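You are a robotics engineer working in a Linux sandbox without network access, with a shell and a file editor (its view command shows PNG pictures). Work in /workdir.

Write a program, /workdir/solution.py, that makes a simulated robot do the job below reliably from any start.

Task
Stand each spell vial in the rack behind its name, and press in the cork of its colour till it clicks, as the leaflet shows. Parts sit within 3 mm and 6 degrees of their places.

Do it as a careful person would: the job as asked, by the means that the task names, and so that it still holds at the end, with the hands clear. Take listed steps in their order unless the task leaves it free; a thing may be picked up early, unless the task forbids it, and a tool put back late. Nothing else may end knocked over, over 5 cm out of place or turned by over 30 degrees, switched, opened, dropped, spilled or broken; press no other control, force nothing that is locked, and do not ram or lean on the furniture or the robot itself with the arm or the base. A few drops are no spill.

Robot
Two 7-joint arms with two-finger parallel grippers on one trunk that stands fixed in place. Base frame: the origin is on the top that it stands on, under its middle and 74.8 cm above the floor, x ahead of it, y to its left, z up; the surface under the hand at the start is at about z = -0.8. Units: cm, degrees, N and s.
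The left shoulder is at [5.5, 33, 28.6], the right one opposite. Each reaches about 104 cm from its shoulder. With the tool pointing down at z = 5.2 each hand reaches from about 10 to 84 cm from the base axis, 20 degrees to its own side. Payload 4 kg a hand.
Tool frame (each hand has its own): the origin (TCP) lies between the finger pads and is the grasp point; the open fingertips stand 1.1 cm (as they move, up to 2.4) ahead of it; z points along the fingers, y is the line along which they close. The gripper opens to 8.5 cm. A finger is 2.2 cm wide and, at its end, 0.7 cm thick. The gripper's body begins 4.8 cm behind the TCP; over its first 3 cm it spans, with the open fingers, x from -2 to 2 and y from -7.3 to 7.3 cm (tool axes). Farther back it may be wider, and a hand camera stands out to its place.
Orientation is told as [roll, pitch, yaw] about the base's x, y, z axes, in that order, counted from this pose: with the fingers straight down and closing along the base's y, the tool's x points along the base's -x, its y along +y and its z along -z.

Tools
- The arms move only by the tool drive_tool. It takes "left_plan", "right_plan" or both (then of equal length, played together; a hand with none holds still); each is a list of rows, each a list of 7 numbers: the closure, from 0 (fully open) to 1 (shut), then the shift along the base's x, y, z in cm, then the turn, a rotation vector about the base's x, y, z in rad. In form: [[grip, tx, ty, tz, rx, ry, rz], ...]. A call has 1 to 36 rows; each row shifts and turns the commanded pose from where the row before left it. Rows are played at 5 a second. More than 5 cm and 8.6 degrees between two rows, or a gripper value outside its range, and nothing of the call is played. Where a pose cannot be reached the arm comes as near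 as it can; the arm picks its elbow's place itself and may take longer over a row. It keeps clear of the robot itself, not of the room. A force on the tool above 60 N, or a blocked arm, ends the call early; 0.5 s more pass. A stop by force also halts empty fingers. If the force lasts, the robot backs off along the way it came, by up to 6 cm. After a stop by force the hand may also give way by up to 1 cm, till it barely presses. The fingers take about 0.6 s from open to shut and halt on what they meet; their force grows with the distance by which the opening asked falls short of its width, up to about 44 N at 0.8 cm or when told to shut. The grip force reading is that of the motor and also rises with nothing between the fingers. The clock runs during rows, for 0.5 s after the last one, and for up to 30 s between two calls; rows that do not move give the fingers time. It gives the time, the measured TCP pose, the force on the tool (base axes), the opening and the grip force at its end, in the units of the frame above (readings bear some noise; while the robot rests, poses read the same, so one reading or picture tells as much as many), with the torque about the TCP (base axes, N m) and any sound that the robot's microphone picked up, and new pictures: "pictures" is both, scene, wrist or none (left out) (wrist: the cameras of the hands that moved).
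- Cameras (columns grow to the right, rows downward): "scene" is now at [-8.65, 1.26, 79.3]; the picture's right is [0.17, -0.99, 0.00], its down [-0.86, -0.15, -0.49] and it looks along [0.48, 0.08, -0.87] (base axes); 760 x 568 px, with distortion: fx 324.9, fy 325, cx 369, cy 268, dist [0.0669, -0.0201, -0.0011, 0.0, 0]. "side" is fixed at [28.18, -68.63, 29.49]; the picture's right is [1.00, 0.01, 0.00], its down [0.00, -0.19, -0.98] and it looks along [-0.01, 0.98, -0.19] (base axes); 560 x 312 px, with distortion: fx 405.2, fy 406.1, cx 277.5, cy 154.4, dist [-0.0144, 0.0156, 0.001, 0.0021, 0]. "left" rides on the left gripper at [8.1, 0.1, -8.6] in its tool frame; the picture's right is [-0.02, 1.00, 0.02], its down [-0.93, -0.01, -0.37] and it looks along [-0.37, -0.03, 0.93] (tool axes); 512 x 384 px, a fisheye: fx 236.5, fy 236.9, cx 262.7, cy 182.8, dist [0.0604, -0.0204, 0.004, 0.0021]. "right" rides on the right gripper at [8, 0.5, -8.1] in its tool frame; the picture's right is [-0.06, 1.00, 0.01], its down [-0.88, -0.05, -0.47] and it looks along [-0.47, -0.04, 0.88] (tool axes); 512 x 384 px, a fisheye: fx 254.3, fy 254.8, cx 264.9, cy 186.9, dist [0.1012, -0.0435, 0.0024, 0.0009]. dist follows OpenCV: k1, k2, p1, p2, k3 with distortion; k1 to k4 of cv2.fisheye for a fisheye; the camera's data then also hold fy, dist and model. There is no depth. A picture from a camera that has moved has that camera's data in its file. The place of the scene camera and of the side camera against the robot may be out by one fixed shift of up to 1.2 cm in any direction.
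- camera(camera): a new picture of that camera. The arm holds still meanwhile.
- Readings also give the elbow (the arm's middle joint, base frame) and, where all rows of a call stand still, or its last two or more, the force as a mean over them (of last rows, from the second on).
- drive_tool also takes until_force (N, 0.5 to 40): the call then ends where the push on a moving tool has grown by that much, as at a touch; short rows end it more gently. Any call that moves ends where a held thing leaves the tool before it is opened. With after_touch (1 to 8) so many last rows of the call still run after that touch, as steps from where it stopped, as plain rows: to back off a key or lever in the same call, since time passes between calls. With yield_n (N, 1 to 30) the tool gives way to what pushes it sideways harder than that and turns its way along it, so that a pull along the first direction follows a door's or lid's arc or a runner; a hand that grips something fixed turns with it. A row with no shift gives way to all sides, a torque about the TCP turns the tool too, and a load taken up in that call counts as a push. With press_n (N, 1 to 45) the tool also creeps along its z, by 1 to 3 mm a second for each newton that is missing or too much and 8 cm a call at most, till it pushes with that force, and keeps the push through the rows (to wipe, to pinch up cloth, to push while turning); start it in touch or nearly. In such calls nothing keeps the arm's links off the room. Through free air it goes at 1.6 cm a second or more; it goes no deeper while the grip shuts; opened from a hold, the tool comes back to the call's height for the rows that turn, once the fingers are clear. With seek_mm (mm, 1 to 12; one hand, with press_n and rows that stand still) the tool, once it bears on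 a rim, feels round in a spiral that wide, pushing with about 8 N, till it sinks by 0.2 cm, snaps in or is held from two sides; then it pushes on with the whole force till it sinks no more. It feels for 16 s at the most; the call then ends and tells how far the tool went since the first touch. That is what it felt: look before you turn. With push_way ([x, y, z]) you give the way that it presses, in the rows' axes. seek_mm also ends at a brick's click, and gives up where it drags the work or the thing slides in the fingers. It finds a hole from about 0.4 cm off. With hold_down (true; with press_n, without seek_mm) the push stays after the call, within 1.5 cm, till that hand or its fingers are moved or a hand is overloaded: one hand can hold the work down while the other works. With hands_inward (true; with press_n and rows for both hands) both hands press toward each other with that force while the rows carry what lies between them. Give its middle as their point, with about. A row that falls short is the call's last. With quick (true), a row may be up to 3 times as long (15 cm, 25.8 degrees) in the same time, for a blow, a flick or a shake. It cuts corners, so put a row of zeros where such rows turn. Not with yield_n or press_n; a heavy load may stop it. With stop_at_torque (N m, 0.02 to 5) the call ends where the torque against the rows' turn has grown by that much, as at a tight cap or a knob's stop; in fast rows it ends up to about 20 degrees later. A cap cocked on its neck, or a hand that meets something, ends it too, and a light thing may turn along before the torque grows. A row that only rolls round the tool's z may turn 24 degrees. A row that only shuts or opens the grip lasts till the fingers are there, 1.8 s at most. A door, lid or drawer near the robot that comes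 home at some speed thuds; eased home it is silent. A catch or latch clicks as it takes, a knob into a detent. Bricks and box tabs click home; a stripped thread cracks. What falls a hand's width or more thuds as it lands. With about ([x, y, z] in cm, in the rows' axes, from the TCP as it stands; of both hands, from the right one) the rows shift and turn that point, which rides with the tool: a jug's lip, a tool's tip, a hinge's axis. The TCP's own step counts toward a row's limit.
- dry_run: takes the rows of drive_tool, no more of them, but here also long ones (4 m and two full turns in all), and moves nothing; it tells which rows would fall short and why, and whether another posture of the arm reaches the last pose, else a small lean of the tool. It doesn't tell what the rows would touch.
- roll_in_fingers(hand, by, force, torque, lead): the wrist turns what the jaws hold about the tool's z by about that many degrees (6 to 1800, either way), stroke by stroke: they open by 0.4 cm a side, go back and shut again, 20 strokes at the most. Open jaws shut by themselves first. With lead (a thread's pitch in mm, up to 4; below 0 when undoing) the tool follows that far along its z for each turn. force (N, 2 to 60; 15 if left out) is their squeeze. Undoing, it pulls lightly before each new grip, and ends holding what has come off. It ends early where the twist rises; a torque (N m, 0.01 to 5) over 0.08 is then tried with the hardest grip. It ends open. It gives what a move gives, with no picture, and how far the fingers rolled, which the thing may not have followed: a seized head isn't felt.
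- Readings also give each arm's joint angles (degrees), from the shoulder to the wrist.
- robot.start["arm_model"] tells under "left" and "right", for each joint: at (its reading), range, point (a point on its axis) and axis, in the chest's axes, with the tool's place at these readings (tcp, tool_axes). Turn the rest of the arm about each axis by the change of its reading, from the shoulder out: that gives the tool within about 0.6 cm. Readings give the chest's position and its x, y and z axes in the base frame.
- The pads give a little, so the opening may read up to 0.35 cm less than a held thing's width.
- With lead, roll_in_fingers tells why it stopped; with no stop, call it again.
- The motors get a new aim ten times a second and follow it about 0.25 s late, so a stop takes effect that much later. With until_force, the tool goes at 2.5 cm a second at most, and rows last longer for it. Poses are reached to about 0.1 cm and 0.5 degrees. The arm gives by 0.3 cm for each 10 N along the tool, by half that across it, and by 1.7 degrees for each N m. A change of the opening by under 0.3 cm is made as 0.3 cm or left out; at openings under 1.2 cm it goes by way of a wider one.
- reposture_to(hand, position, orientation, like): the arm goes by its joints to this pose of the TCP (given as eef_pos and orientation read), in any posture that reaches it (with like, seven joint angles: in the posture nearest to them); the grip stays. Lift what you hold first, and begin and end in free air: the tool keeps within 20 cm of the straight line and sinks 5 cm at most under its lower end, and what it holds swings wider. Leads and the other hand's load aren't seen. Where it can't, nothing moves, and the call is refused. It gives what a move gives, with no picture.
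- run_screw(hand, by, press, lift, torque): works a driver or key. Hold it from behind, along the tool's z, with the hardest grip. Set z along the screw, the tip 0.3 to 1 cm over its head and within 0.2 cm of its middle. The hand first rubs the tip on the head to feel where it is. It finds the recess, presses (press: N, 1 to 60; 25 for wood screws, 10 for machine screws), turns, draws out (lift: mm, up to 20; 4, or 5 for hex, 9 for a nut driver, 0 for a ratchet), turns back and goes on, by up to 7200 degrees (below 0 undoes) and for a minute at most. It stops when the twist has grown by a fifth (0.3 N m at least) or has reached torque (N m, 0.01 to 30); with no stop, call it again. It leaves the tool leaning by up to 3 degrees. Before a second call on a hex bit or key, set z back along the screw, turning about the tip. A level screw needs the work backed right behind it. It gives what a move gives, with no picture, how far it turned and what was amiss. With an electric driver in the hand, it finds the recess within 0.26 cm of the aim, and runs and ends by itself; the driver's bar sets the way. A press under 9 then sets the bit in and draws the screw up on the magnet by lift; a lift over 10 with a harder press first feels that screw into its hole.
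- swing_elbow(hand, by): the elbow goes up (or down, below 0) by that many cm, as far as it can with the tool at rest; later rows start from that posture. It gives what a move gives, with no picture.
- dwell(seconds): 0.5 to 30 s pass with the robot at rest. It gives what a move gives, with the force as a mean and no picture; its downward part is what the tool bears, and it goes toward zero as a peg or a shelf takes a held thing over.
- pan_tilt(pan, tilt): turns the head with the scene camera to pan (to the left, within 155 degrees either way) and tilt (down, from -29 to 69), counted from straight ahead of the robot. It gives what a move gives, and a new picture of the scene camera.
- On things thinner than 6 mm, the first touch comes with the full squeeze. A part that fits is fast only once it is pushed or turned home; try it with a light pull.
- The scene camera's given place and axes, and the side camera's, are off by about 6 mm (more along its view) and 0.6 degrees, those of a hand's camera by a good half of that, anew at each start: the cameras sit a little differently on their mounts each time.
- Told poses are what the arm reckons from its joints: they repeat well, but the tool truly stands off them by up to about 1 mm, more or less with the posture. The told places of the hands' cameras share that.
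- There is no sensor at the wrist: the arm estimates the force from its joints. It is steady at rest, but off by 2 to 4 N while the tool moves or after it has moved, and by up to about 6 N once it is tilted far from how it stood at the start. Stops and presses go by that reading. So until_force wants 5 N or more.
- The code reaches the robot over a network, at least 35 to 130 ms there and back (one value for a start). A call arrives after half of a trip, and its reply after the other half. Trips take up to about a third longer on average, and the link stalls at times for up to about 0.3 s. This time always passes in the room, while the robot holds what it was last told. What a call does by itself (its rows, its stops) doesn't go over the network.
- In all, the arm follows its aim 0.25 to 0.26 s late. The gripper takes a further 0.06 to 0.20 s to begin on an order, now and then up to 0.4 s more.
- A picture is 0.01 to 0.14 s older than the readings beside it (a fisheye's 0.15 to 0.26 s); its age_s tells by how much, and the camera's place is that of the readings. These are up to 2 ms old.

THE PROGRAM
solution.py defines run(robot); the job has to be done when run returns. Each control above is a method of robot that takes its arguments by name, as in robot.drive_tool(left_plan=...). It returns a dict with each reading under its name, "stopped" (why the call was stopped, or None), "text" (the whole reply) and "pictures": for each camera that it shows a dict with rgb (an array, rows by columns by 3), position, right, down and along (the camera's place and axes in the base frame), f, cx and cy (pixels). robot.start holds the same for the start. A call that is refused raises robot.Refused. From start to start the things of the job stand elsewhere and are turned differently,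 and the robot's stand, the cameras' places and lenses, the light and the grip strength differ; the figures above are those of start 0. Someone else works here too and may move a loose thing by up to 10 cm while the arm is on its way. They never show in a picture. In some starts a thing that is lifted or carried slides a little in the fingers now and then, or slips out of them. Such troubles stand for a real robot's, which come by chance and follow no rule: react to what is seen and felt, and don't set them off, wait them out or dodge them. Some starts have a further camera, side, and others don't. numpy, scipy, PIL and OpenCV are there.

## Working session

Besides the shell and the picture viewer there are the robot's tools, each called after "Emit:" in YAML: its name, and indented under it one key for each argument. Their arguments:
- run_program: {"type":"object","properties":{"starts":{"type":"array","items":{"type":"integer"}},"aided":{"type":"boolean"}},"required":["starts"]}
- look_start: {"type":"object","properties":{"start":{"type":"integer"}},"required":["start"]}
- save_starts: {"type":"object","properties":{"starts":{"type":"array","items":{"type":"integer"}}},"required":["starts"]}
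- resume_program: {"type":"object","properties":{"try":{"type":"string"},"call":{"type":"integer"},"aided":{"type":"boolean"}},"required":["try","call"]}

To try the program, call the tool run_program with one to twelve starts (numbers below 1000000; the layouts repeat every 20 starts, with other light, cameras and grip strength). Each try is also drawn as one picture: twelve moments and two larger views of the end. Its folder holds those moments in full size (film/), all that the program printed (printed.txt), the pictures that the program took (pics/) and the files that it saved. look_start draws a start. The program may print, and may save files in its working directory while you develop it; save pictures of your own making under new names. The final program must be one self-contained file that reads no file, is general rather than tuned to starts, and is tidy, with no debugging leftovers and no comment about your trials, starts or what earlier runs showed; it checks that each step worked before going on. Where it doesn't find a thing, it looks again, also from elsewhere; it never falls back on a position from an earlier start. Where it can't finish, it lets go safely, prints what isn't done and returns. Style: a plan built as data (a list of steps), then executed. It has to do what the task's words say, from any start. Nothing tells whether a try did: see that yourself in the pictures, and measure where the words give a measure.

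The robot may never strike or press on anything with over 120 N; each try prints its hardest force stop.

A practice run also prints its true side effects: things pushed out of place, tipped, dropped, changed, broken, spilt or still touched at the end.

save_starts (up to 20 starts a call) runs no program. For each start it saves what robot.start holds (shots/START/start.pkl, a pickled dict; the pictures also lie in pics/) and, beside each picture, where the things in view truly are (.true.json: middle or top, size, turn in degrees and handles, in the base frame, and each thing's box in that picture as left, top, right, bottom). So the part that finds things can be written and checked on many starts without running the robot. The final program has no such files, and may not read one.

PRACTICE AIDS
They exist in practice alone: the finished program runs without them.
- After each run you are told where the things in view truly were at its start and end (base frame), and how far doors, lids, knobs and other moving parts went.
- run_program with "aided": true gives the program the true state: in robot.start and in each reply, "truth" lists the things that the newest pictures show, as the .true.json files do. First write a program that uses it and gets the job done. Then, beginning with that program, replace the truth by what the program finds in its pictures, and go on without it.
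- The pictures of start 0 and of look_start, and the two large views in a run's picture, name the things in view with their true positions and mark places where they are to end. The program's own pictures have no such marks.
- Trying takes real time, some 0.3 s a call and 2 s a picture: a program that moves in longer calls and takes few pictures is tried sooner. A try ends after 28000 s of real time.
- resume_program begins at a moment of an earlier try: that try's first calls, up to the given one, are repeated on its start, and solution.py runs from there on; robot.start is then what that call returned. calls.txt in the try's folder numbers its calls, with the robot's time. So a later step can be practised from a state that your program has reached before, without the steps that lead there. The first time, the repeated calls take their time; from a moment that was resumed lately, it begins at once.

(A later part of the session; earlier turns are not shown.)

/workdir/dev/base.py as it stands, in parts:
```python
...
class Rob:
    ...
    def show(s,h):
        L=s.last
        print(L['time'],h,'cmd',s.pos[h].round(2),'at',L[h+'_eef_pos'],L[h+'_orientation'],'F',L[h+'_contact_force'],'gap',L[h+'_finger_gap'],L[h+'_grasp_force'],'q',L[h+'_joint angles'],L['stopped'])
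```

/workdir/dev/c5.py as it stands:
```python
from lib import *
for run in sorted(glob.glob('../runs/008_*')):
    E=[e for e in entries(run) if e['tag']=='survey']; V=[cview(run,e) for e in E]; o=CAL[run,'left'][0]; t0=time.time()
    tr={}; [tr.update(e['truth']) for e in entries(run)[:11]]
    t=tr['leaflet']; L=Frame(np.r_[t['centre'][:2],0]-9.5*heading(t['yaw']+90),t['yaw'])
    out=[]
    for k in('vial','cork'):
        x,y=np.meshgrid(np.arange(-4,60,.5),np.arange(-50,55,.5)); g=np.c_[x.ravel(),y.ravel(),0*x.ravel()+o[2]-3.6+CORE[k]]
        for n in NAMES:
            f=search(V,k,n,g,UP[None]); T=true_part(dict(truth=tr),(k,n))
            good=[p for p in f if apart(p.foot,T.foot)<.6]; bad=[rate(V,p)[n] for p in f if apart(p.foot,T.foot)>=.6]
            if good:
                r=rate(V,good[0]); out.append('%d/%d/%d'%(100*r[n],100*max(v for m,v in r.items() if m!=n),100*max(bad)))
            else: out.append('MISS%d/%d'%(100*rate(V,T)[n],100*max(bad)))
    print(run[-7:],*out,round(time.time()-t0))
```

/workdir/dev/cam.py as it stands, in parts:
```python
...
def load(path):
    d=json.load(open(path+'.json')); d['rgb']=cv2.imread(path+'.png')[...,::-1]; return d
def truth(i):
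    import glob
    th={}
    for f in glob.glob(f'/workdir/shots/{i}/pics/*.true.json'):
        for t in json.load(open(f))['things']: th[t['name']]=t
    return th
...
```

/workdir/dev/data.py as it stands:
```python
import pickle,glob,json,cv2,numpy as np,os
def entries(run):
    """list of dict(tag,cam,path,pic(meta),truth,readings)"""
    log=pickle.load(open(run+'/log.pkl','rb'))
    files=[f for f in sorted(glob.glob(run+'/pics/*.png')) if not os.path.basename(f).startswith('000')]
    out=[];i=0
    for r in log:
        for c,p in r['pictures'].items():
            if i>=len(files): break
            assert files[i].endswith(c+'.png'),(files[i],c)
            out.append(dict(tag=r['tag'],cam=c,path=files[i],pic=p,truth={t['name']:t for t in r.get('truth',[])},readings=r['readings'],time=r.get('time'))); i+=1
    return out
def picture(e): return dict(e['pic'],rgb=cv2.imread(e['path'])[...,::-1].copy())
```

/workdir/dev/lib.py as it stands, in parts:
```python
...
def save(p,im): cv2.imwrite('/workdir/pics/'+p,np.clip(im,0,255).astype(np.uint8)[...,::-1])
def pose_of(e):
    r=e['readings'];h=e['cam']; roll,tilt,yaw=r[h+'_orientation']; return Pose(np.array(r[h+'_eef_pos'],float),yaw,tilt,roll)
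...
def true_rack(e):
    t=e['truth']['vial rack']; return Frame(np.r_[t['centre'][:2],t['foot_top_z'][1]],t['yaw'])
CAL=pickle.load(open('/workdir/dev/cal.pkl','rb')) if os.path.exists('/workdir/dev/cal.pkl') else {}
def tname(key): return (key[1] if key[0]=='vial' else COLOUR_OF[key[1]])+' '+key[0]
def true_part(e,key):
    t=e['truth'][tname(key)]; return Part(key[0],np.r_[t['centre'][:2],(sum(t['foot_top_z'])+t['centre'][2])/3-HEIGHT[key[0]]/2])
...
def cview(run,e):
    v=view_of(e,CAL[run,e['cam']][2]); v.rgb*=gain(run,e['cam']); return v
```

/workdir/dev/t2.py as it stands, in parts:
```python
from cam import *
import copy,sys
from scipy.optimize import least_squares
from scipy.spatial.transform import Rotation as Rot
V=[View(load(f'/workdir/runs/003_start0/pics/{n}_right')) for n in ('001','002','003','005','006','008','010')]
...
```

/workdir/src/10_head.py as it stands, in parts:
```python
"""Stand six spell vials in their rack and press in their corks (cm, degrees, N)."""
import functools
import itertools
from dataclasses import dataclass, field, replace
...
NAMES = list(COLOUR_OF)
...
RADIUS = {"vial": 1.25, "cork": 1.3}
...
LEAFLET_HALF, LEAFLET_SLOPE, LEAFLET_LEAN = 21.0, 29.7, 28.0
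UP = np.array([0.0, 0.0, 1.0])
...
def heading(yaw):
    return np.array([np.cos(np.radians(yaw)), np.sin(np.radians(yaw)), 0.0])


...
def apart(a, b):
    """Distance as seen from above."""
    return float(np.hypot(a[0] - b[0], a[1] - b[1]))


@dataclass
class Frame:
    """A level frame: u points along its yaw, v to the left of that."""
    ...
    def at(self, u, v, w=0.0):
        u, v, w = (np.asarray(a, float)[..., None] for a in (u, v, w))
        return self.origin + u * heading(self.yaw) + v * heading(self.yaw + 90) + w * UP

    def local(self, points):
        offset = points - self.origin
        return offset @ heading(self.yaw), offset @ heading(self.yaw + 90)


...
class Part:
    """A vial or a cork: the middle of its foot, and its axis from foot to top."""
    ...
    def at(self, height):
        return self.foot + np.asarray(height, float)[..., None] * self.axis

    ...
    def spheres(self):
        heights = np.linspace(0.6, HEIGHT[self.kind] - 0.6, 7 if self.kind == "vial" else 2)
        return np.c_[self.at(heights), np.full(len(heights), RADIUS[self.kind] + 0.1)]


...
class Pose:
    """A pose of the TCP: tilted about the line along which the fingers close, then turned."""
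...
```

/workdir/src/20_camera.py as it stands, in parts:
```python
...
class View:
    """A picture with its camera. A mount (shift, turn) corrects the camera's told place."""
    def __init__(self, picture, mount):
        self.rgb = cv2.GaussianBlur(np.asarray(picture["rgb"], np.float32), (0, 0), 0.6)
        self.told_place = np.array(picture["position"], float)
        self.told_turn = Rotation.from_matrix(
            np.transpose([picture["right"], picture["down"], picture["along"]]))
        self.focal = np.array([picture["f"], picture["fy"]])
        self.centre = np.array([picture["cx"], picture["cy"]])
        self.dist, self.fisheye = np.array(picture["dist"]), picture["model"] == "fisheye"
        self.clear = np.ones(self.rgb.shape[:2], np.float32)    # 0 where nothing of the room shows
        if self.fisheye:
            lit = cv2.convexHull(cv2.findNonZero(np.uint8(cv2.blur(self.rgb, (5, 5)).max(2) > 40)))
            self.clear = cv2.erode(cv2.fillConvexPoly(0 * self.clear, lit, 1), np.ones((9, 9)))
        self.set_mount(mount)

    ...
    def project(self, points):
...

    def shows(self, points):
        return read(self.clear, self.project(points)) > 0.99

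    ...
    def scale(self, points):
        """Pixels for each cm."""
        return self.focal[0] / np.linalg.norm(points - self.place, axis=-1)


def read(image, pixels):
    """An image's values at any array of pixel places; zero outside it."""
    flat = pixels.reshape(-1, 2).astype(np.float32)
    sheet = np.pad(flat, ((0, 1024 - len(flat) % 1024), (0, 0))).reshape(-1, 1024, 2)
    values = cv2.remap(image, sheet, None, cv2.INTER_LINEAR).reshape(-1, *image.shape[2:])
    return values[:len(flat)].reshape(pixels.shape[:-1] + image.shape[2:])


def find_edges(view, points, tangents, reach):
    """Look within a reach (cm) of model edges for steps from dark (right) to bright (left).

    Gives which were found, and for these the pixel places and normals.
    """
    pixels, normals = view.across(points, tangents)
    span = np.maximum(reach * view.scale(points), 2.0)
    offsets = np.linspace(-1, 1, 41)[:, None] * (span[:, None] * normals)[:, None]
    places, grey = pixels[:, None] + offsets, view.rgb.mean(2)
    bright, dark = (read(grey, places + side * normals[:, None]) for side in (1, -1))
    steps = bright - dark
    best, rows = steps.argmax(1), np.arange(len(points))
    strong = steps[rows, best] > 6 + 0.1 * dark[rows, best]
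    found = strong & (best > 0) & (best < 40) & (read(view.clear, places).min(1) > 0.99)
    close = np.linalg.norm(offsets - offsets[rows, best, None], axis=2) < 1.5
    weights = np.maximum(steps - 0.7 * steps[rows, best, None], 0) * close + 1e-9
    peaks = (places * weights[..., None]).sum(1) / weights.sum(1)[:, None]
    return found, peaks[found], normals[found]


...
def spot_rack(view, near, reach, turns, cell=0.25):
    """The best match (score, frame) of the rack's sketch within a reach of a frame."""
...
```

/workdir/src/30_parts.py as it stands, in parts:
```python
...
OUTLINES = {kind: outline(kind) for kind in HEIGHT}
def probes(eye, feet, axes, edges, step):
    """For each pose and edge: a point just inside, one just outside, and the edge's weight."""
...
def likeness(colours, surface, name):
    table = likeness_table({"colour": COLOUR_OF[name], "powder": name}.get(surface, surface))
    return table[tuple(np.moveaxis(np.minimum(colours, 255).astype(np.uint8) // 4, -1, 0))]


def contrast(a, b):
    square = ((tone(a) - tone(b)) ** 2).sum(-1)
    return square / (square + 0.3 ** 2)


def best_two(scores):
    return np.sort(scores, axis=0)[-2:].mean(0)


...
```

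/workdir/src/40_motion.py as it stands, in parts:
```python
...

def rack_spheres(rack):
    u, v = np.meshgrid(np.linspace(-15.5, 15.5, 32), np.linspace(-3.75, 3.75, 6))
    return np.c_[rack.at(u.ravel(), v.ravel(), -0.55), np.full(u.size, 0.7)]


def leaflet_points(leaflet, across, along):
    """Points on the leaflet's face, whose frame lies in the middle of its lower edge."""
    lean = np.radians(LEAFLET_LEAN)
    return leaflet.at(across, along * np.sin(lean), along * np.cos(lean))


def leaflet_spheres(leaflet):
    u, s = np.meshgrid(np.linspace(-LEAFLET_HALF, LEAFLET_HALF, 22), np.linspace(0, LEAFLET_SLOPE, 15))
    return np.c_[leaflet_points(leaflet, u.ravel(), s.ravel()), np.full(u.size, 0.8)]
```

View /workdir/pics/m.png

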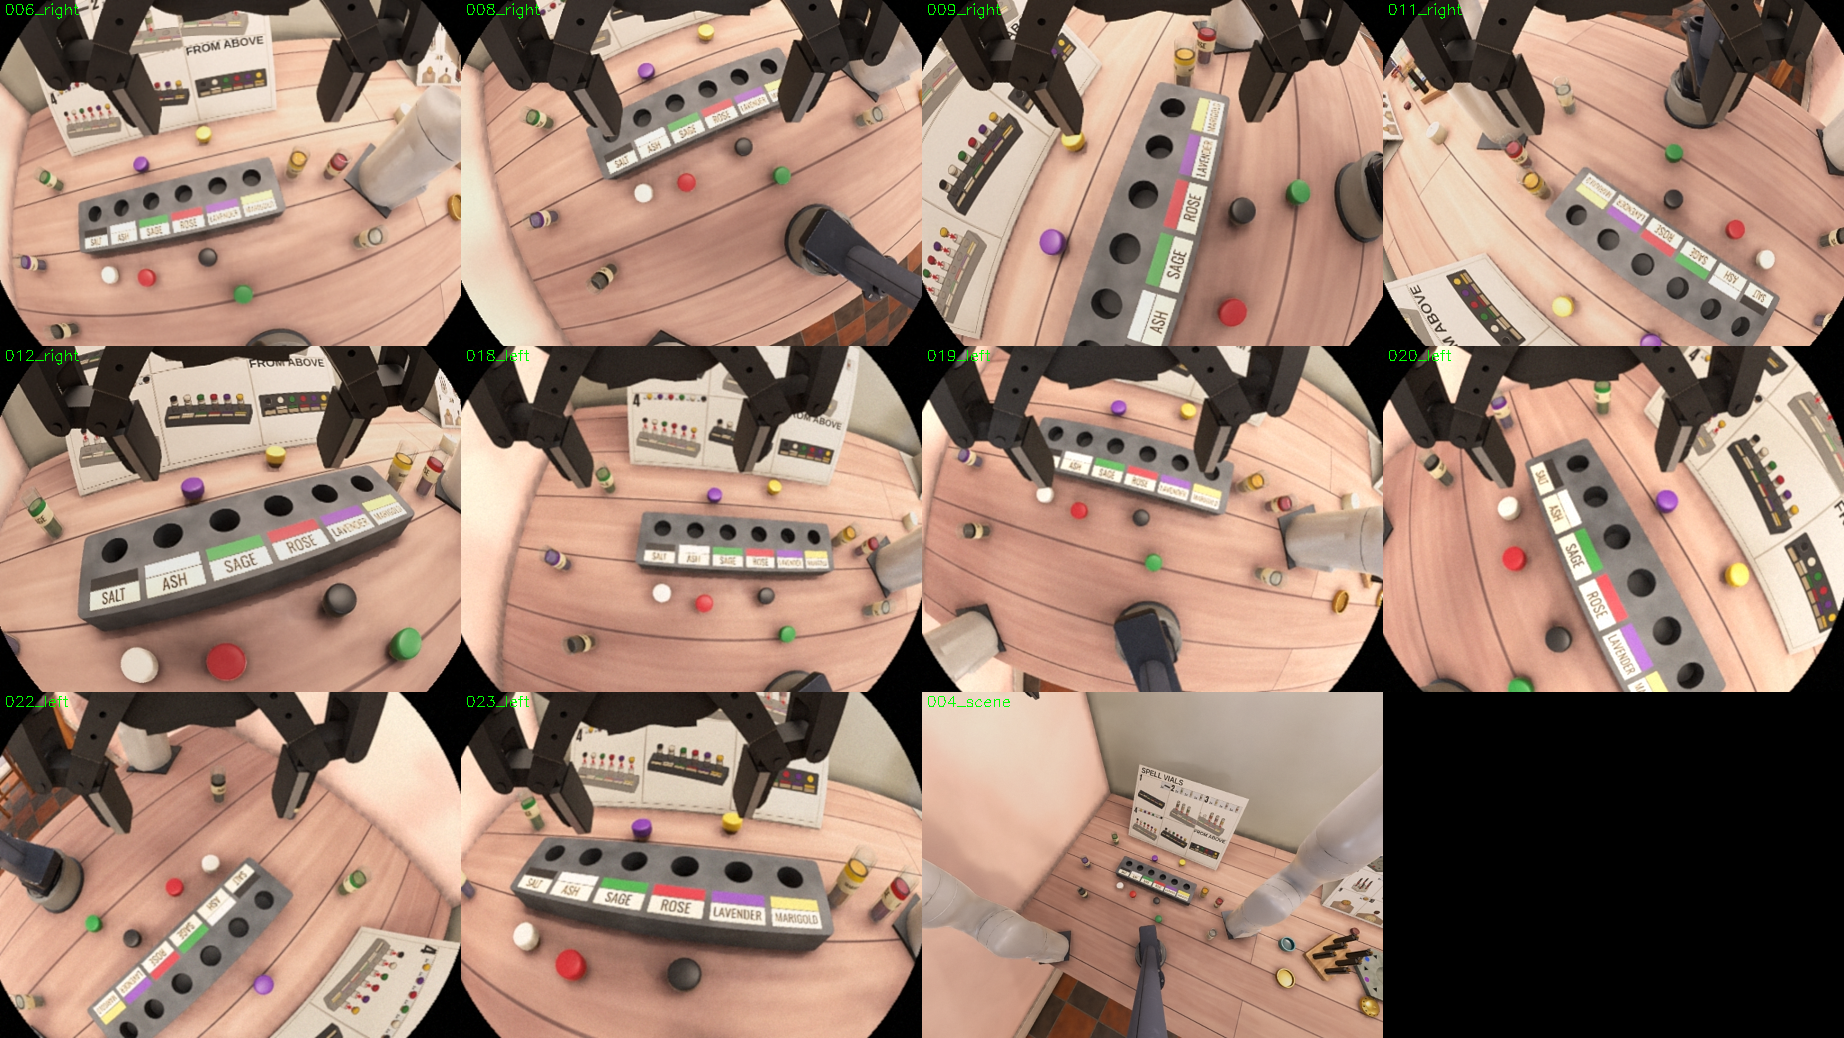

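```bash
cd /workdir && python3 - <<'E'
s=open('src/30_parts.py').read()
i=s.index('def best_two')
s=s[:i]+'''def pooled(verdicts):
    """The mean of several pictures' (score, say); a score that few pictures back counts less."""
    total = sum(score * say for score, say in verdicts)
    return total / np.hypot(sum(say for _, say in verdicts), 4.0)


def match(view, kind, names, feet, axes, step):
    """How well a picture bears out each pose of a part for each name (0 to 1), and its say."""
    step = max(step, 1.3 / view.scale(feet).max())
    total, weight, seen, whole = 0, 1e-6, 0, 0
    for surface, edges in OUTLINES[kind].items():
        *points, weights = probes(view.place, feet, axes, edges, step)
        pixels = view.project(np.array(points))
        (inside, outside), shown = read(view.rgb, pixels), weights * read(view.clear, pixels[0])
        votes = contrast(inside, outside) * np.array([likeness(inside, surface, name) for name in names])
        count = shown.sum(-1)
        total = total + count * np.sqrt((shown * votes).sum(-1) / (count + 1e-6))
        weight, whole = weight + count, whole + weights.sum(-1)
    return (total / weight) ** 2, view.scale(feet) * np.clip(2 * weight / whole - 1, 0, 1)


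def promise(view, kind, name, cores):
    """A quick measure of whether a spot of a part's size and colour shows at each point."""
    pixels, reach = view.project(cores), 2.0 * view.scale(cores)[:, None]
    colours = read(view.rgb, pixels)
    round_it = [contrast(colours, read(view.rgb, pixels + reach * heading(way)[:2]))
                for way in range(0, 360, 45)]
    like = np.max([likeness(colours, s, name) for s in ("colour", "powder") if s in OUTLINES[kind]], axis=0)
    return like * np.sort(round_it, axis=0)[:4].mean(0), view.scale(cores) * read(view.clear, pixels)


def refine(views, part, name, ways, reach):
    """Shift a part along some ways, within a reach, to where it fits best; gives score and part."""
    for step in (0.3, 0.1, 0.03):
        span = np.arange(-np.ceil(reach / step), np.ceil(reach / step) + 1) * step
        feet = part.foot + np.array(list(itertools.product(span, repeat=len(ways)))) @ ways
        axes = np.tile(part.axis, (len(feet), 1))
        scores = pooled([match(view, part.kind, [name], feet, axes, step) for view in views])[0]
        weights = np.maximum(scores - 0.93 * scores.max(), 0) + 1e-9
        weights *= np.linalg.norm(feet - feet[scores.argmax()], axis=1) < 3.5 * step
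        part, reach = replace(part, foot=weights @ feet / weights.sum()), 1.5 * step
    return part


def rate(views, part):
    """How well the pictures bear out a part, for each name."""
    return dict(zip(NAMES, pooled([match(view, part.kind, NAMES, part.foot[None], part.axis[None], 0.25)
                                   for view in views])[:, 0]))


def search(views, kind, name, cores, axes):
    cores = cores[np.argsort(-pooled([promise(view, kind, name, cores) for view in views]))[:400]]
    cores, axes = np.repeat(cores, len(axes), 0), np.tile(axes, (len(cores), 1))
    feet = cores - CORE[kind] * axes
    scores = pooled([match(view, kind, [name], feet, axes, 0.3) for view in views])[0]
    found = []
    for _ in range(3):
        best = scores.argmax()
        found.append(refine(views, Part(kind, feet[best], axes[best]), name, np.eye(3)[:2], 0.3))
        scores[np.linalg.norm(cores - cores[best], axis=1) < 2] = 0
    return found


CORE = {"vial": 5.25, "cork": 1.75}
'''
open('src/30_parts.py','w').write(s)
s=open('src/20_camera.py').read()
s=s.replace('''cv2.GaussianBlur(np.asarray(picture["rgb"], np.float32), (0, 0), 0.6)''','''np.array(picture["rgb"], np.float32)''')
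s=s.replace('''pixels[:, None] + offsets, view.rgb.mean(2)''','''pixels[:, None] + offsets, cv2.GaussianBlur(view.rgb.mean(2), (0, 0), 0.6)''')
s=s.replace('''    def shows(''','''    def without(self, spheres):
        """The same view, not counting where bodies made of spheres show."""
        view = copy.copy(self)
        view.clear = self.clear.copy()
        centres = spheres[:, :3]
        for pixel, radius in zip(self.project(centres), 1.3 * spheres[:, 3] * self.scale(centres)):
            cv2.circle(view.clear, tuple(map(int, pixel)), int(radius) + 1, 0, -1)
        return view

    def shows(''')
open('src/20_camera.py','w').write(s)
s=open('src/10_head.py').read()
s=s.replace('import functools\n','import copy\nimport functools\n')
open('src/10_head.py','w').write(s)
s=open('dev/c5.py').read()
s=s.replace("    out=[]\n","    out=[]; L.origin[2]=o[2]-3.6; sp=np.vstack([leaflet_spheres(L),rack_spheres(Frame(*CAL[run,'left'][:2])),[(x,y,z,4.6) for x,y in((6,33),(6,-33),(0,0)) for z in range(0,30,3)]]); V=[v.without(sp) for v in V]\n")
s=s.replace("if apart(p.foot,T.foot)>=.6]","if min(apart(p.foot,true_part(dict(truth=tr),(k,m)).foot) for m in NAMES)>=.6]+[0]")
open('dev/c5.py','w').write(s)
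E
cd dev; python3 c5.py
```

```text
_start1 56/41/18 48/29/24 50/32/0 47/24/11 41/29/10 42/17/20 76/9/35 86/13/38 62/0/11 72/2/24 70/0/14 59/1/35 7
start11 41/27/10 44/26/16 38/18/0 37/18/13 47/34/8 33/10/15 44/3/29 89/19/25 71/0/9 61/5/15 76/0/15 64/0/51 5
start12 34/30/18 44/25/39 38/20/12 36/24/10 41/27/9 34/9/16 65/4/18 89/13/43 61/0/11 77/1/12 71/0/25 56/7/36 5
_start2 46/38/17 MISS38/26 42/32/10 40/18/11 41/27/11 40/14/14 63/14/24 87/13/34 41/3/10 69/0/24 73/0/14 48/3/31 5
_start3 42/35/13 46/30/21 33/21/0 40/19/10 46/30/17 38/13/15 50/5/21 83/11/39 51/1/8 76/0/17 74/0/16 53/6/34 5
_start4 44/34/15 43/25/24 41/24/14 43/20/13 47/26/9 39/13/14 75/4/27 85/10/32 60/1/11 70/3/16 75/0/32 60/2/34 5
_start5 50/40/19 51/34/24 47/35/0 44/25/12 47/30/13 39/17/0 73/6/24 85/9/29 58/0/10 69/2/16 68/0/11 46/2/20 5
_start6 46/43/19 MISS37/22 51/36/12 43/25/10 46/30/12 36/19/15 75/10/28 79/7/40 56/1/14 74/1/13 67/0/17 51/3/17 5
_start7 37/29/19 37/27/24 43/25/13 38/19/16 44/25/12 37/10/14 64/4/22 89/12/43 51/2/11 76/1/17 79/0/15 63/0/44 5
_start9 45/37/21 48/23/23 44/27/12 38/20/11 48/28/12 39/13/15 71/7/40 87/11/39 53/0/11 71/2/20 73/0/15 59/4/29 5
```

```bash
cd /workdir/dev && cat > c6.py <<'E'
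from lib import *
from collections import defaultdict
R=defaultdict(list); ERR=defaultdict(list)
for run in sorted(glob.glob('../runs/008_*')):
    for e in entries(run):
        if e['cam']=='scene' or e['tag']=='survey' or e['tag'][0]=='trouble': continue
        tag,key=e['tag']
        if tname(key) not in e['truth']: continue
        v=cview(run,e); T=true_part(e,key); P=pose_of(e)
        if tag in('gripped','over','near'): v.clear[:]=1
        if tag in('over','near'):
            p=refine([v],replace(T,foot=T.foot+.7*UP),key[1],UP[None],2)
        else: p=refine([v],replace(T,foot=T.foot+[.4,-.3,0]),key[1],np.eye(3)[:2],1.2)
        r=rate([v],p); d=(p.foot-T.foot)@Pose(P.pos,P.yaw).axes
        ERR[key[0],tag].append(d)
        q=refine([v],replace(T,foot=T.foot-5*heading(P.yaw)),key[1],np.eye(3)[:2],1.2)
        R[key[0],tag,key[1]].append((r[key[1]],r[key[1]]/(1e-6+max(x for m,x in r.items() if m!=key[1])),rate([v],q)[key[1]]))
        if abs(d).max()>.3: print(e['path'],e['tag'],round(P.tilt),d.round(2),round(r[key[1]],2))
for k in sorted(ERR):
    print(k,np.median(ERR[k],0).round(2),np.percentile(np.abs(ERR[k]),90,axis=0).round(2),*['%s %d-%d x%.1f f%d|'%(n[:3],100*min(a[:,0]),100*np.median(a[:,0]),min(a[:,1]),100*max(a[:,2])) for n in NAMES for a in [np.array(R[(*k,n)])]])
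E
python3 c6.py
```

```text
../runs/008_start11/pics/031_left.png ('around', ('vial', 'salt')) 15 [-0.53  0.03 -0.  ] 0.28
../runs/008_start11/pics/121_right.png ('over', ('cork', 'salt')) 0 [-0.    0.    0.32] 0.62
../runs/008_start11/pics/140_right.png ('around', ('cork', 'ash')) 0 [ 0.8  -1.73  0.  ] 0.0
../runs/008_start11/pics/152_right.png ('over', ('cork', 'ash')) 0 [-0.    0.   -3.01] 0.55
../runs/008_start12/pics/059_right.png ('around', ('vial', 'sage')) 25 [-0.48 -0.11  0.  ] 0.28
../runs/008_start12/pics/061_right.png ('gripped', ('vial', 'sage')) 25 [ 0.02 -0.4   0.  ] 0.26
../runs/008_start12/pics/065_right.png ('near', ('vial', 'sage')) 25 [ 0.  -0.  -1.3] 0.31
../runs/008_start12/pics/134_right.png ('around', ('cork', 'ash')) -25 [ 0.35  0.06 -0.  ] 0.78
../runs/008_start12/pics/139_right.png ('over', ('cork', 'ash')) -25 [-0.   -0.   -2.01] 0.53
../runs/008_start12/pics/140_right.png ('near', ('cork', 'ash')) -25 [ 0.    0.   -1.23] 0.62
../runs/008_start12/pics/158_right.png ('gripped', ('cork', 'sage')) 25 [-0.81  0.83  0.  ] 0.14
../runs/008_start12/pics/196_right.png ('gripped', ('cork', 'lavender')) 15 [-0.1 -0.4  0. ] 0.4
../runs/008_start12/pics/198_right.png ('over', ('cork', 'lavender')) 15 [-0.    0.    0.31] 0.49
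../runs/008_start12/pics/199_right.png ('near', ('cork', 'lavender')) 15 [-0.    0.    0.31] 0.46
../runs/008_start2/pics/143_right.png ('over', ('cork', 'ash')) 0 [ 0.  0. -2.] 0.46
../runs/008_start2/pics/144_right.png ('near', ('cork', 'ash')) 0 [-0.    0.   -1.96] 0.43
../runs/008_start2/pics/167_left.png ('gripped', ('cork', 'sage')) 0 [ 0.11 -0.35  0.  ] 0.42
../runs/008_start2/pics/229_left.png ('around', ('cork', 'marigold')) 15 [ 1.06 -1.59  0.  ] 0.01
../runs/008_start7/pics/034_right.png ('gripped', ('vial', 'salt')) 25 [-0.4   0.23 -0.  ] 0.52
../runs/008_start7/pics/121_left.png ('gripped', ('cork', 'salt')) 0 [-0.46 -0.33 -0.  ] 0.43
../runs/008_start7/pics/135_left.png ('pressed', ('cork', 'salt')) 0 [ 0.37  0.01 -0.  ] 0.64
../runs/008_start7/pics/143_right.png ('gripped', ('cork', 'ash')) 0 [ 0.06 -0.38  0.  ] 0.51
../runs/008_start7/pics/145_right.png ('over', ('cork', 'ash')) 0 [-0.    0.   -3.34] 0.59
../runs/008_start7/pics/146_right.png ('near', ('cork', 'ash')) 0 [ 0.    0.   -2.42] 0.33
../runs/008_start7/pics/164_right.png ('gripped', ('cork', 'sage')) 0 [ 0.13 -0.44  0.  ] 0.47
../runs/008_start7/pics/218_left.png ('around', ('cork', 'lavender')) 0 [0.44 0.09 0.  ] 0.66
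../runs/008_start7/pics/219_left.png ('gripped', ('cork', 'lavender')) 0 [0.32 0.08 0.  ] 0.36
../runs/008_start7/pics/222_left.png ('over', ('cork', 'lavender')) 0 [-0.   -0.    0.35] 0.59
../runs/008_start7/pics/223_left.png ('near', ('cork', 'lavender')) 0 [0.   0.   0.34] 0.57
../runs/008_start7/pics/242_left.png ('near', ('cork', 'marigold')) 15 [-0.   -0.    0.33] 0.49
../runs/008_start9/pics/033_right.png ('around', ('vial', 'salt')) 15 [-0.6  -0.11  0.  ] 0.36
../runs/008_start9/pics/122_left.png ('near', ('cork', 'salt')) 15 [0.  0.  0.3] 0.58
../runs/008_start9/pics/143_right.png ('over', ('cork', 'ash')) 0 [-0.    0.   -2.67] 0.5
../runs/008_start9/pics/144_right.png ('near', ('cork', 'ash')) 0 [-0.    0.   -3.46] 0.58
../runs/008_start9/pics/231_left.png ('gripped', ('cork', 'marigold')) 0 [-0.74 -0.01  0.  ] 0.38
('cork', 'around') [ 0.09 -0.03  0.  ] [0.34 0.09 0.  ] sal 48-51 x8.9 f2| ash 0-70 x0.0 f27| sag 32-65 x6.9 f0| ros 55-71 x7.8 f6| lav 60-65 x23.6 f2| mar 0-68 x0.8 f23|
('cork', 'done') [ 0.07 -0.02 -0.  ] [0.19 0.09 0.  ] sal 44-60 x9.2 f56| ash 57-74 x4.1 f58| sag 57-67 x186.6 f28| ros 62-71 x10.2 f30| lav 67-73 x138.3 f25| mar 64-68 x252.3 f53|
('cork', 'gripped') [ 0.08 -0.05  0.  ] [0.33 0.39 0.  ] sal 39-43 x18.7 f2| ash 32-41 x0.7 f29| sag 14-42 x1.1 f0| ros 32-43 x11.4 f6| lav 33-37 x3.2 f3| mar 33-45 x3.0 f23|
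('cork', 'hover') [ 0.01 -0.03 -0.  ] [0.17 0.09 0.  ] sal 49-60 x3.2 f0| ash 72-83 x5.5 f22| sag 60-65 x13.8 f0| ros 51-70 x8.4 f6| lav 60-73 x91.7 f0| mar 70-74 x389.9 f12|
('cork', 'near') [-0.    0.    0.11] [0.  0.  1.3] sal 58-63 x19.2 f53| ash 31-43 x1.0 f62| sag 30-42 x2.8 f23| ros 31-48 x11.6 f28| lav 45-55 x47.1 f31| mar 45-50 x15.8 f31|
('cork', 'over') [-0.    0.    0.09] [0.   0.   2.08] sal 58-60 x24.9 f57| ash 45-52 x3.0 f56| sag 29-50 x2.9 f24| ros 34-51 x10.2 f28| lav 49-59 x38.9 f28| mar 47-56 x19.7 f36|
('cork', 'pressed') [ 0.08 -0.02 -0.  ] [0.19 0.11 0.  ] sal 61-64 x6.5 f51| ash 68-79 x4.4 f59| sag 55-63 x102.5 f25| ros 61-73 x10.1 f33| lav 67-71 x145.3 f25| mar 64-70 x345.9 f32|
('vial', 'around') [0.01 0.01 0.  ] [0.17 0.09 0.  ] sal 28-50 x1.2 f16| ash 41-47 x1.1 f28| sag 28-44 x1.4 f12| ros 33-47 x1.3 f17| lav 44-49 x1.3 f10| mar 32-44 x1.6 f13|
('vial', 'done') [-0.01  0.   -0.  ] [0.1  0.08 0.  ] sal 38-42 x1.3 f35| ash 50-53 x1.3 f34| sag 36-41 x1.4 f33| ros 42-44 x1.6 f16| lav 33-39 x1.6 f31| mar 44-48 x2.2 f16|
('vial', 'gripped') [0.02 0.   0.  ] [0.14 0.12 0.  ] sal 41-50 x1.7 f19| ash 33-40 x0.8 f22| sag 26-36 x1.1 f14| ros 16-37 x0.8 f15| lav 31-36 x1.0 f9| mar 26-33 x1.4 f14|
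('vial', 'hover') [-0.03  0.01  0.  ] [0.12 0.09 0.  ] sal 37-51 x1.2 f17| ash 47-50 x1.5 f21| sag 24-42 x1.1 f15| ros 36-40 x1.5 f17| lav 38-46 x1.5 f9| mar 28-33 x2.4 f11|
('vial', 'near') [-0.   -0.    0.01] [0.   0.   0.16] sal 45-57 x1.4 f38| ash 35-41 x1.0 f35| sag 31-44 x1.1 f28| ros 33-43 x1.3 f22| lav 33-42 x1.3 f29| mar 28-42 x1.6 f22|
('vial', 'over') [-0.    0.    0.01] [0.   0.   0.15] sal 44-52 x1.4 f39| ash 36-42 x1.0 f37| sag 32-44 x1.2 f25| ros 29-42 x1.3 f19| lav 36-41 x1.3 f22| mar 27-40 x1.7 f20|
```

```bash
cd /workdir/dev && cat >> lib.py <<'E'
def crop(v,parts,size=(200,240),z=2.5):
    p=parts[0]; c=v.project(p.at(4.0 if p.kind=='vial' else 1.2)); M=np.array([[-z,0,size[0]/2+z*c[0]],[0,-z,size[1]/2+z*c[1]]])
    im=cv2.warpAffine(v.rgb,M,size,flags=cv2.INTER_CUBIC)
    for p,col in zip(parts,((0,255,255),(255,0,255))):
        a,b,w=probes(v.place,p.foot[None],p.axis[None],np.vstack(list(OUTLINES[p.kind].values())),0)
        for q in v.project(a[w>.3]): cv2.circle(im,tuple(np.round(M@[*q,1]).astype(int).tolist()),1,col,-1)
    return im
def sheet(crops,n=8,name='m.png'):
    crops=list(crops)+[crops[0]*0]*(-len(crops)%n); save(name,np.vstack([np.hstack(crops[i:i+n]) for i in range(0,len(crops),n)]))
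E
cat > c7.py <<'E'
from lib import *
C=[]
for s,ns in {11:(31,121,152,214),12:(59,65,134,139,158,196,198),2:(143,167),7:(34,121,135,143,164,218,222,242),9:(33,122,231)}.items():
    run='../runs/008_start%d'%s
    for e in entries(run):
        if int(os.path.basename(e['path'])[:3]) in ns: C.append(crop(cview(run,e),[true_part(e,e['tag'][1])]))
sheet(C)
E
python3 c7.py
```

```text
(no output)
```

View /workdir/pics/m.png

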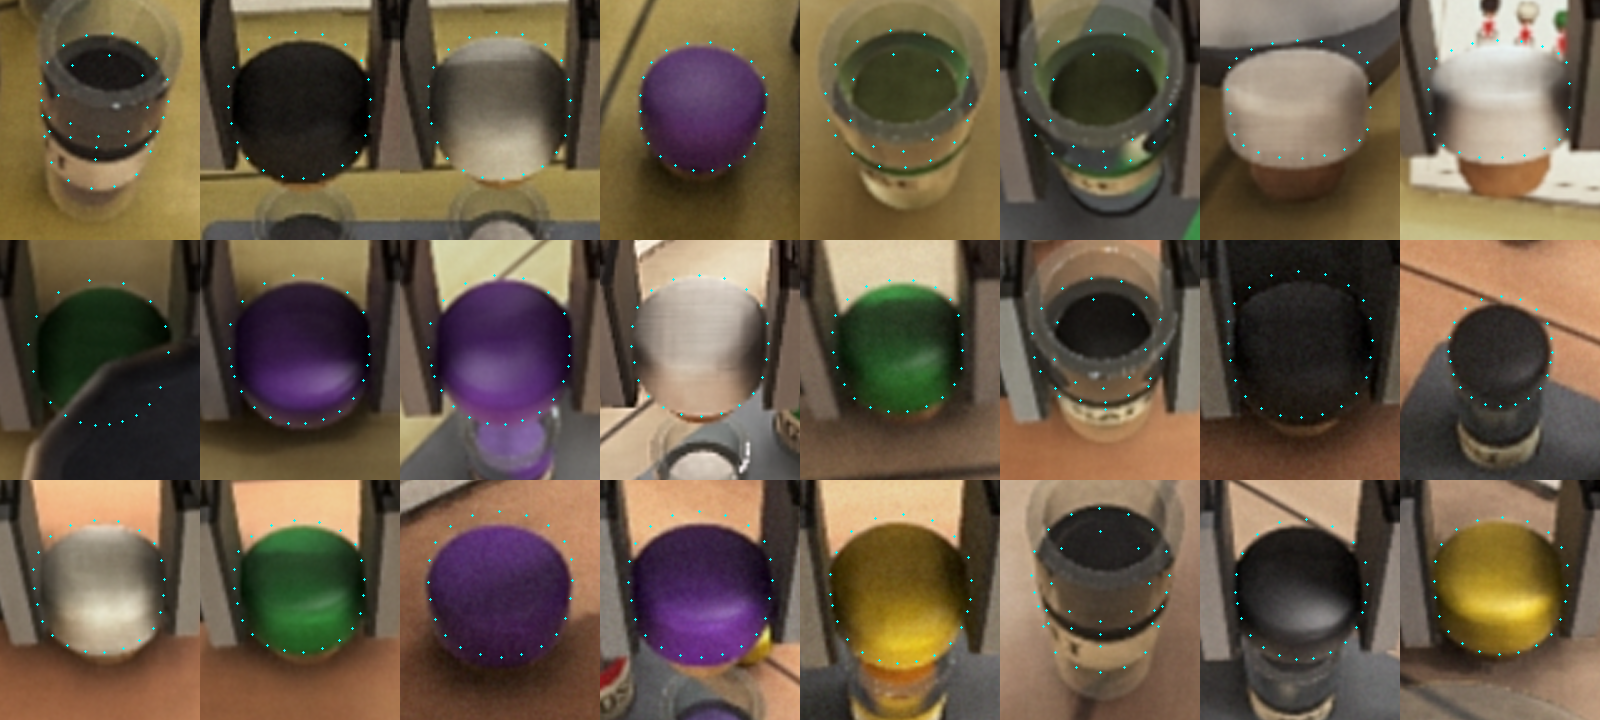

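```bash
cd /workdir/dev && cat > c8.py <<'E'
from lib import *
S={'vial':[],'cork':[]}
for run in sorted(glob.glob('../runs/008_*')):
    for e in entries(run):
        if e['cam']=='scene' or e['tag']=='survey' or e['tag'][0] not in('hover','around','done','near'): continue
        tag,key=e['tag']
        if tname(key) not in e['truth']: continue
        v=cview(run,e); v.rgb=np.clip(v.rgb,0,255).astype(np.uint8); v.clear=None; S[key[0]].append((v,true_part(e,key)))
front, back = np.linspace(-0.7, 0.7, 5), np.linspace(1.1, 2.9, 9)
for kind,nm,h0,r0,pl,way in(('cork','top',2.2,1.2,back,(-1,-1)),('cork','bot',1.1,1.25,np.linspace(-.9,.9,9),(1,-1)),('vial','ring',5.6,1.27,back,(-1,-1)),('vial','powder',5.3,.92,np.linspace(0,3.5,8),(0,-1)),('vial','bandtop',5.6,1.27,front,(-1,0)),('vial','bandbot',4.9,1.27,front,(1,0)),('vial','paper',3,1.27,front,(1,0))):
    H=h0+np.arange(-.3,.31,.05); Rr=r0+np.arange(-.15,.16,.05)
    ed=np.array([(h,r,p,*way,.5,1,0,0) for h in H for r in Rr for p in pl]); tot=0
    for v,T in S[kind]:
        a,b,w=probes(v.place,T.foot[None],UP[None],ed,1.3/v.scale(T.foot))
        tot=tot+contrast(v.colours(a)*1.,v.colours(b)*1.).reshape(len(H),len(Rr),-1).mean(2)
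    tot/=len(S[kind]); print(kind,nm,[(round(r,2).item(),round(H[tot[:,j].argmax()],2).item(),round(tot[:,j].max(),2).item()) for j,r in enumerate(Rr)])
E
python3 c8.py
```

```text
cork top [(1.05, 2.5, 0.62), (1.1, 2.4, 0.67), (1.15, 2.35, 0.71), (1.2, 2.25, 0.74), (1.25, 2.15, 0.75), (1.3, 2.1, 0.74), (1.35, 2.0, 0.7)]
cork bot [(1.1, 0.8, 0.57), (1.15, 0.8, 0.61), (1.2, 0.95, 0.63), (1.25, 1.05, 0.63), (1.3, 1.15, 0.62), (1.35, 1.25, 0.59), (1.4, 1.35, 0.55)]
vial ring [(1.12, 5.75, 0.66), (1.17, 5.7, 0.68), (1.22, 5.6, 0.69), (1.27, 5.55, 0.68), (1.32, 5.5, 0.66), (1.37, 5.45, 0.62), (1.42, 5.4, 0.57)]
vial powder [(0.77, 5.0, 0.35), (0.82, 5.55, 0.42), (0.87, 5.6, 0.52), (0.92, 5.6, 0.57), (0.97, 5.6, 0.57), (1.02, 5.4, 0.53), (1.07, 5.35, 0.55)]
vial bandtop [(1.12, 5.35, 0.54), (1.17, 5.45, 0.58), (1.22, 5.5, 0.6), (1.27, 5.6, 0.6), (1.32, 5.65, 0.57), (1.37, 5.8, 0.54), (1.42, 5.85, 0.5)]
vial bandbot [(1.12, 4.6, 0.63), (1.17, 4.65, 0.65), (1.22, 4.75, 0.67), (1.27, 4.85, 0.66), (1.32, 4.95, 0.62), (1.37, 5.0, 0.56), (1.42, 5.15, 0.49)]
vial paper [(1.12, 2.7, 0.52), (1.17, 2.75, 0.54), (1.22, 2.85, 0.56), (1.27, 2.95, 0.56), (1.32, 3.05, 0.55), (1.37, 3.15, 0.51), (1.42, 3.25, 0.46)]
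```

```bash
cd /workdir && python3 - <<'E'
s=open('src/40_motion.py').read()
i=s.index('def rack_spheres')
open('src/40_motion.py','w').write(s[:i])
c=open('src/20_camera.py').read()
c+='''def rack_spheres(rack):
    u, v = np.meshgrid(np.linspace(-15.5, 15.5, 32), np.linspace(-3.75, 3.75, 7))
    top = spheres_at(rack.at(u, v, -0.55), 0.7)
    u, v = np.meshgrid(np.linspace(-14.5, 14.5, 20), [-2.8, 2.8])
    return np.vstack([top, spheres_at(rack.at(u, v, -2.2), 1.6)])


# ---------------------------------------------------------------- the leaflet


def leaflet_points(leaflet, across, along):
    """Points on the leaflet's face, whose frame lies in the middle of its lower edge."""
    lean = np.radians(LEAFLET_LEAN)
    return leaflet.at(across, along * np.sin(lean), along * np.cos(lean))


def leaflet_spheres(leaflet):
    u, s = np.meshgrid(np.linspace(-LEAFLET_HALF, LEAFLET_HALF, 22), np.linspace(0, LEAFLET_SLOPE, 15))
    return spheres_at(leaflet_points(leaflet, u, s), 1.1)


def spot_leaflet(views, near, reach, turns, cell):
    """The frame, within a reach of another, where the leaflet's white border shows best."""
    def border(inset):
        u, s = np.linspace(-19, 19, 14), np.linspace(2, LEAFLET_SLOPE - 2, 10)
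        return np.array([(a, b) for a in u for b in (inset, LEAFLET_SLOPE - inset)]
                        + [(side * (LEAFLET_HALF - inset), b) for b in s for side in (1, -1)]).T

    span, best = np.arange(-reach, reach + cell, cell), (-np.inf, near)
    origins = near.at(*np.meshgrid(span, span)).reshape(-1, 1, 3)
    for turn in turns:
        frames, scores = Frame(origins, near.yaw + turn), 0
        inside, outside = (leaflet_points(frames, *border(inset)) for inset in (0.5, -0.6))
        for view in views:
            step = view.colours(inside).min(-1) - view.colours(outside).min(-1)
            scores += (np.tanh(step / 50) * view.shows(inside) * view.shows(outside)).mean(1) / len(views)
        if scores.max() > best[0]:
            best = scores.max(), Frame(origins[scores.argmax(), 0], frames.yaw)
    return best


'''
open('src/20_camera.py','w').write(c)
h=open('src/10_head.py').read()
h=h.replace('''@dataclass
class Frame:''','''def spheres_at(centres, radius):
    """Rows of x, y, z and radius."""
    centres = np.reshape(centres, (-1, 3))
    return np.c_[centres, np.full(len(centres), radius)]


@dataclass
class Frame:''').replace("np.c_[self.at(heights), np.full(len(heights), RADIUS[self.kind] + 0.1)]","spheres_at(self.at(heights), RADIUS[self.kind] + 0.1)")
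open('src/10_head.py','w').write(h)
E
cd dev && cat > c9.py <<'E'
from lib import *
from cam import truth
C=[]
for i in range(40):
    st=pickle.load(open(f'../shots/{i}/start.pkl','rb')); v=View(st['pictures']['scene'],np.zeros(6)); T=truth(i); t0=time.time()
    s,r=spot_rack(v,Frame(np.array([35,0,3.1]),-90),35,range(-90,90,3))
    s2,L=spot_leaflet([v],Frame(r.at(0,16,-3.6),r.yaw),12,range(-24,25,3),.7)
    t=T['leaflet']; TL=Frame(np.r_[t['centre'][:2],t['foot_top_z'][0]]-9.5*heading(t['yaw']+90),t['yaw']); R=true_rack(dict(truth=T))
    print(i,'%.2f'%s,(r.origin-R.origin)[:2].round(1),r.yaw-R.yaw,'| %.2f'%s2,np.round(TL.local(L.origin),1),L.yaw-TL.yaw,'| rel',np.round(R.local(TL.origin)),TL.yaw-R.yaw,end='\n' if i%2 else '   ')
    if i<20:
        u,w=np.meshgrid(np.arange(-75,45,1/3),np.arange(25,-60,-1/3)); im=v.colours(TL.at(u,w))
        us=TL.local(np.array([t['centre'] for n,t in T.items() if n.endswith((' vial',' cork'))]+[[5.5,33,0]]))[0]
        x=int((min(us.min(),-21)-9+75)*3); im[::3,x]=(0,0,255); C.append(im)
sheet(C,5)
E
python3 c9.py
```

```text
0 0.61 [ 25.9 -43.2] -2.0 | 0.30 [30.8 29.3] -20.0 | rel [ 2. 18.] 0.0   1 0.70 [-0.5  0.4] 0.0 | 0.50 [-0.6 -0.4] 0.0 | rel [-1. 17.] 0.0
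2 0.62 [-2.1  0.9] -1.0 | 0.63 [-1.1 -1.7] -2.0 | rel [-9. 14.] 1.0   3 0.63 [-7.6 -0.7] 1.0 | 0.75 [-1.1  0.8] -2.0 | rel [ 3. 17.] 0.0
4 0.67 [ 0.1 -0.5] -1.0 | 0.65 [0.7 0.7] 0.0 | rel [ 1. 17.] 2.0   5 0.63 [-0.3  0.3] 1.0 | 0.71 [-0.4  0.2] -1.0 | rel [-6. 12.] 14.0
6 0.68 [-0.4  0. ] 1.0 | 0.64 [-0.3  0.7] 0.0 | rel [ 0. 16.] -2.0   7 0.67 [ 0.4 -0.4] 1.0 | 0.74 [-0.2  0.7] -2.0 | rel [-0. 17.] 0.0
8 0.65 [-0.5 -0.4] 2.0 | 0.72 [ 0.6 -0.5] 1.0 | rel [ 2. 17.] 7.0   9 0.64 [0.5 0.2] 1.0 | 0.56 [-0.6  0.9] 0.0 | rel [ 8. 13.] -8.0
10 0.61 [-0.7  0.5] 0.0 | 0.66 [-0.8 -0.1] 0.0 | rel [11. 16.] 3.0   11 0.66 [0.3 0.1] -1.0 | 0.65 [-0.8  1. ] -1.0 | rel [-9. 18.] 3.0
12 0.61 [-0. -0.] -1.0 | 0.67 [-0.2  1.2] -2.0 | rel [ 5. 16.] 1.0   13 0.69 [0.4 0.2] 0.0 | 0.44 [-0.5  0.6] 1.0 | rel [-1. 16.] 2.0
14 0.65 [0.5 1. ] -1.0 | 0.64 [-0.8  1. ] -2.0 | rel [-5. 17.] 1.0   15 0.70 [ 0.2 -0. ] -1.0 | 0.71 [-0.3  1. ] 1.0 | rel [ 0. 16.] -5.0
16 0.67 [-1.2  0.1] 0.0 | 0.67 [-0.2 -1. ] -2.0 | rel [-1. 16.] -1.0   17 0.68 [-0.7  0.6] 1.0 | 0.58 [-0.4 -0.2] 3.0 | rel [ 4. 15.] -5.0
18 0.66 [-0.9  0.6] 2.0 | 0.53 [-0.2 -0.7] 1.0 | rel [-6. 15.] 4.0   19 0.67 [-0.1 -0.3] 0.0 | 0.62 [-0.   1.2] -1.0 | rel [ 9. 15.] -2.0
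20 0.69 [-0.8 -1. ] 1.0 | 0.79 [ 1.  -0.4] 1.0 | rel [ 2. 18.] 0.0   21 0.69 [-0.1 -0.4] 0.0 | 0.66 [0.2 0.8] -3.0 | rel [-1. 17.] 0.0
22 0.64 [1.4 0.5] -1.0 | 0.73 [-0.7  1.8] 1.0 | rel [-9. 14.] 1.0   23 0.62 [-0.2 -0.4] 0.0 | 0.72 [ 0.4 -0.3] 1.0 | rel [ 3. 17.] -1.0
24 0.64 [ 0.1 -0.9] -1.0 | 0.67 [ 0.9 -0. ] 0.0 | rel [ 1. 17.] 2.0   25 0.59 [ 0.2 -0.2] 1.0 | 0.68 [-0.4  0.2] -1.0 | rel [-6. 12.] 14.0
26 0.66 [ 0.1 -1.1] 1.0 | 0.58 [0.9 1.1] 0.0 | rel [ 0. 15.] -2.0   27 0.68 [-0.4  0.3] 1.0 | 0.64 [-0.2 -0. ] 1.0 | rel [-0. 17.] 0.0
28 0.64 [-8.7 -0.5] 2.0 | 0.80 [-0.9 -0.9] -2.0 | rel [ 2. 17.] 7.0   29 0.62 [ 0.5 -0.5] 1.0 | 0.53 [0.9 1.2] 0.0 | rel [ 8. 13.] -8.0
30 0.68 [-0.4 -1.5] 0.0 | 0.81 [ 1.2 -0.2] 0.0 | rel [11. 16.] 3.0   31 0.64 [ 31.6 -48.4] 5.0 | 0.22 [47.8 21.2] -1.0 | rel [-9. 18.] 3.0
32 0.63 [0.1 0.8] -1.0 | 0.83 [-1.   0.7] -2.0 | rel [ 5. 16.] 1.0   33 0.66 [-0.3 -0.4] 0.0 | 0.54 [0.3 0.8] 1.0 | rel [-1. 16.] 2.0
34 0.64 [-0.5 -0.2] 2.0 | 0.62 [0.2 0.4] 1.0 | rel [-5. 17.] 1.0   35 0.70 [-0.5  0.4] -1.0 | 0.72 [-0.5  0.2] -2.0 | rel [ 0. 16.] -5.0
36 0.70 [ 1.2 -0.9] 0.0 | 0.57 [0.5 2.2] 1.0 | rel [-1. 16.] -1.0   37 0.62 [1.6 0.8] 1.0 | 0.48 [-0.9  2. ] 0.0 | rel [ 4. 15.] -5.0
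38 0.65 [0.2 0.3] -1.0 | 0.75 [-0.   0.7] 1.0 | rel [-6. 15.] 4.0   39 0.67 [ 0.4 -0.2] 0.0 | 0.82 [-0.  1.] -1.0 | rel [ 9. 15.] -2.0
```

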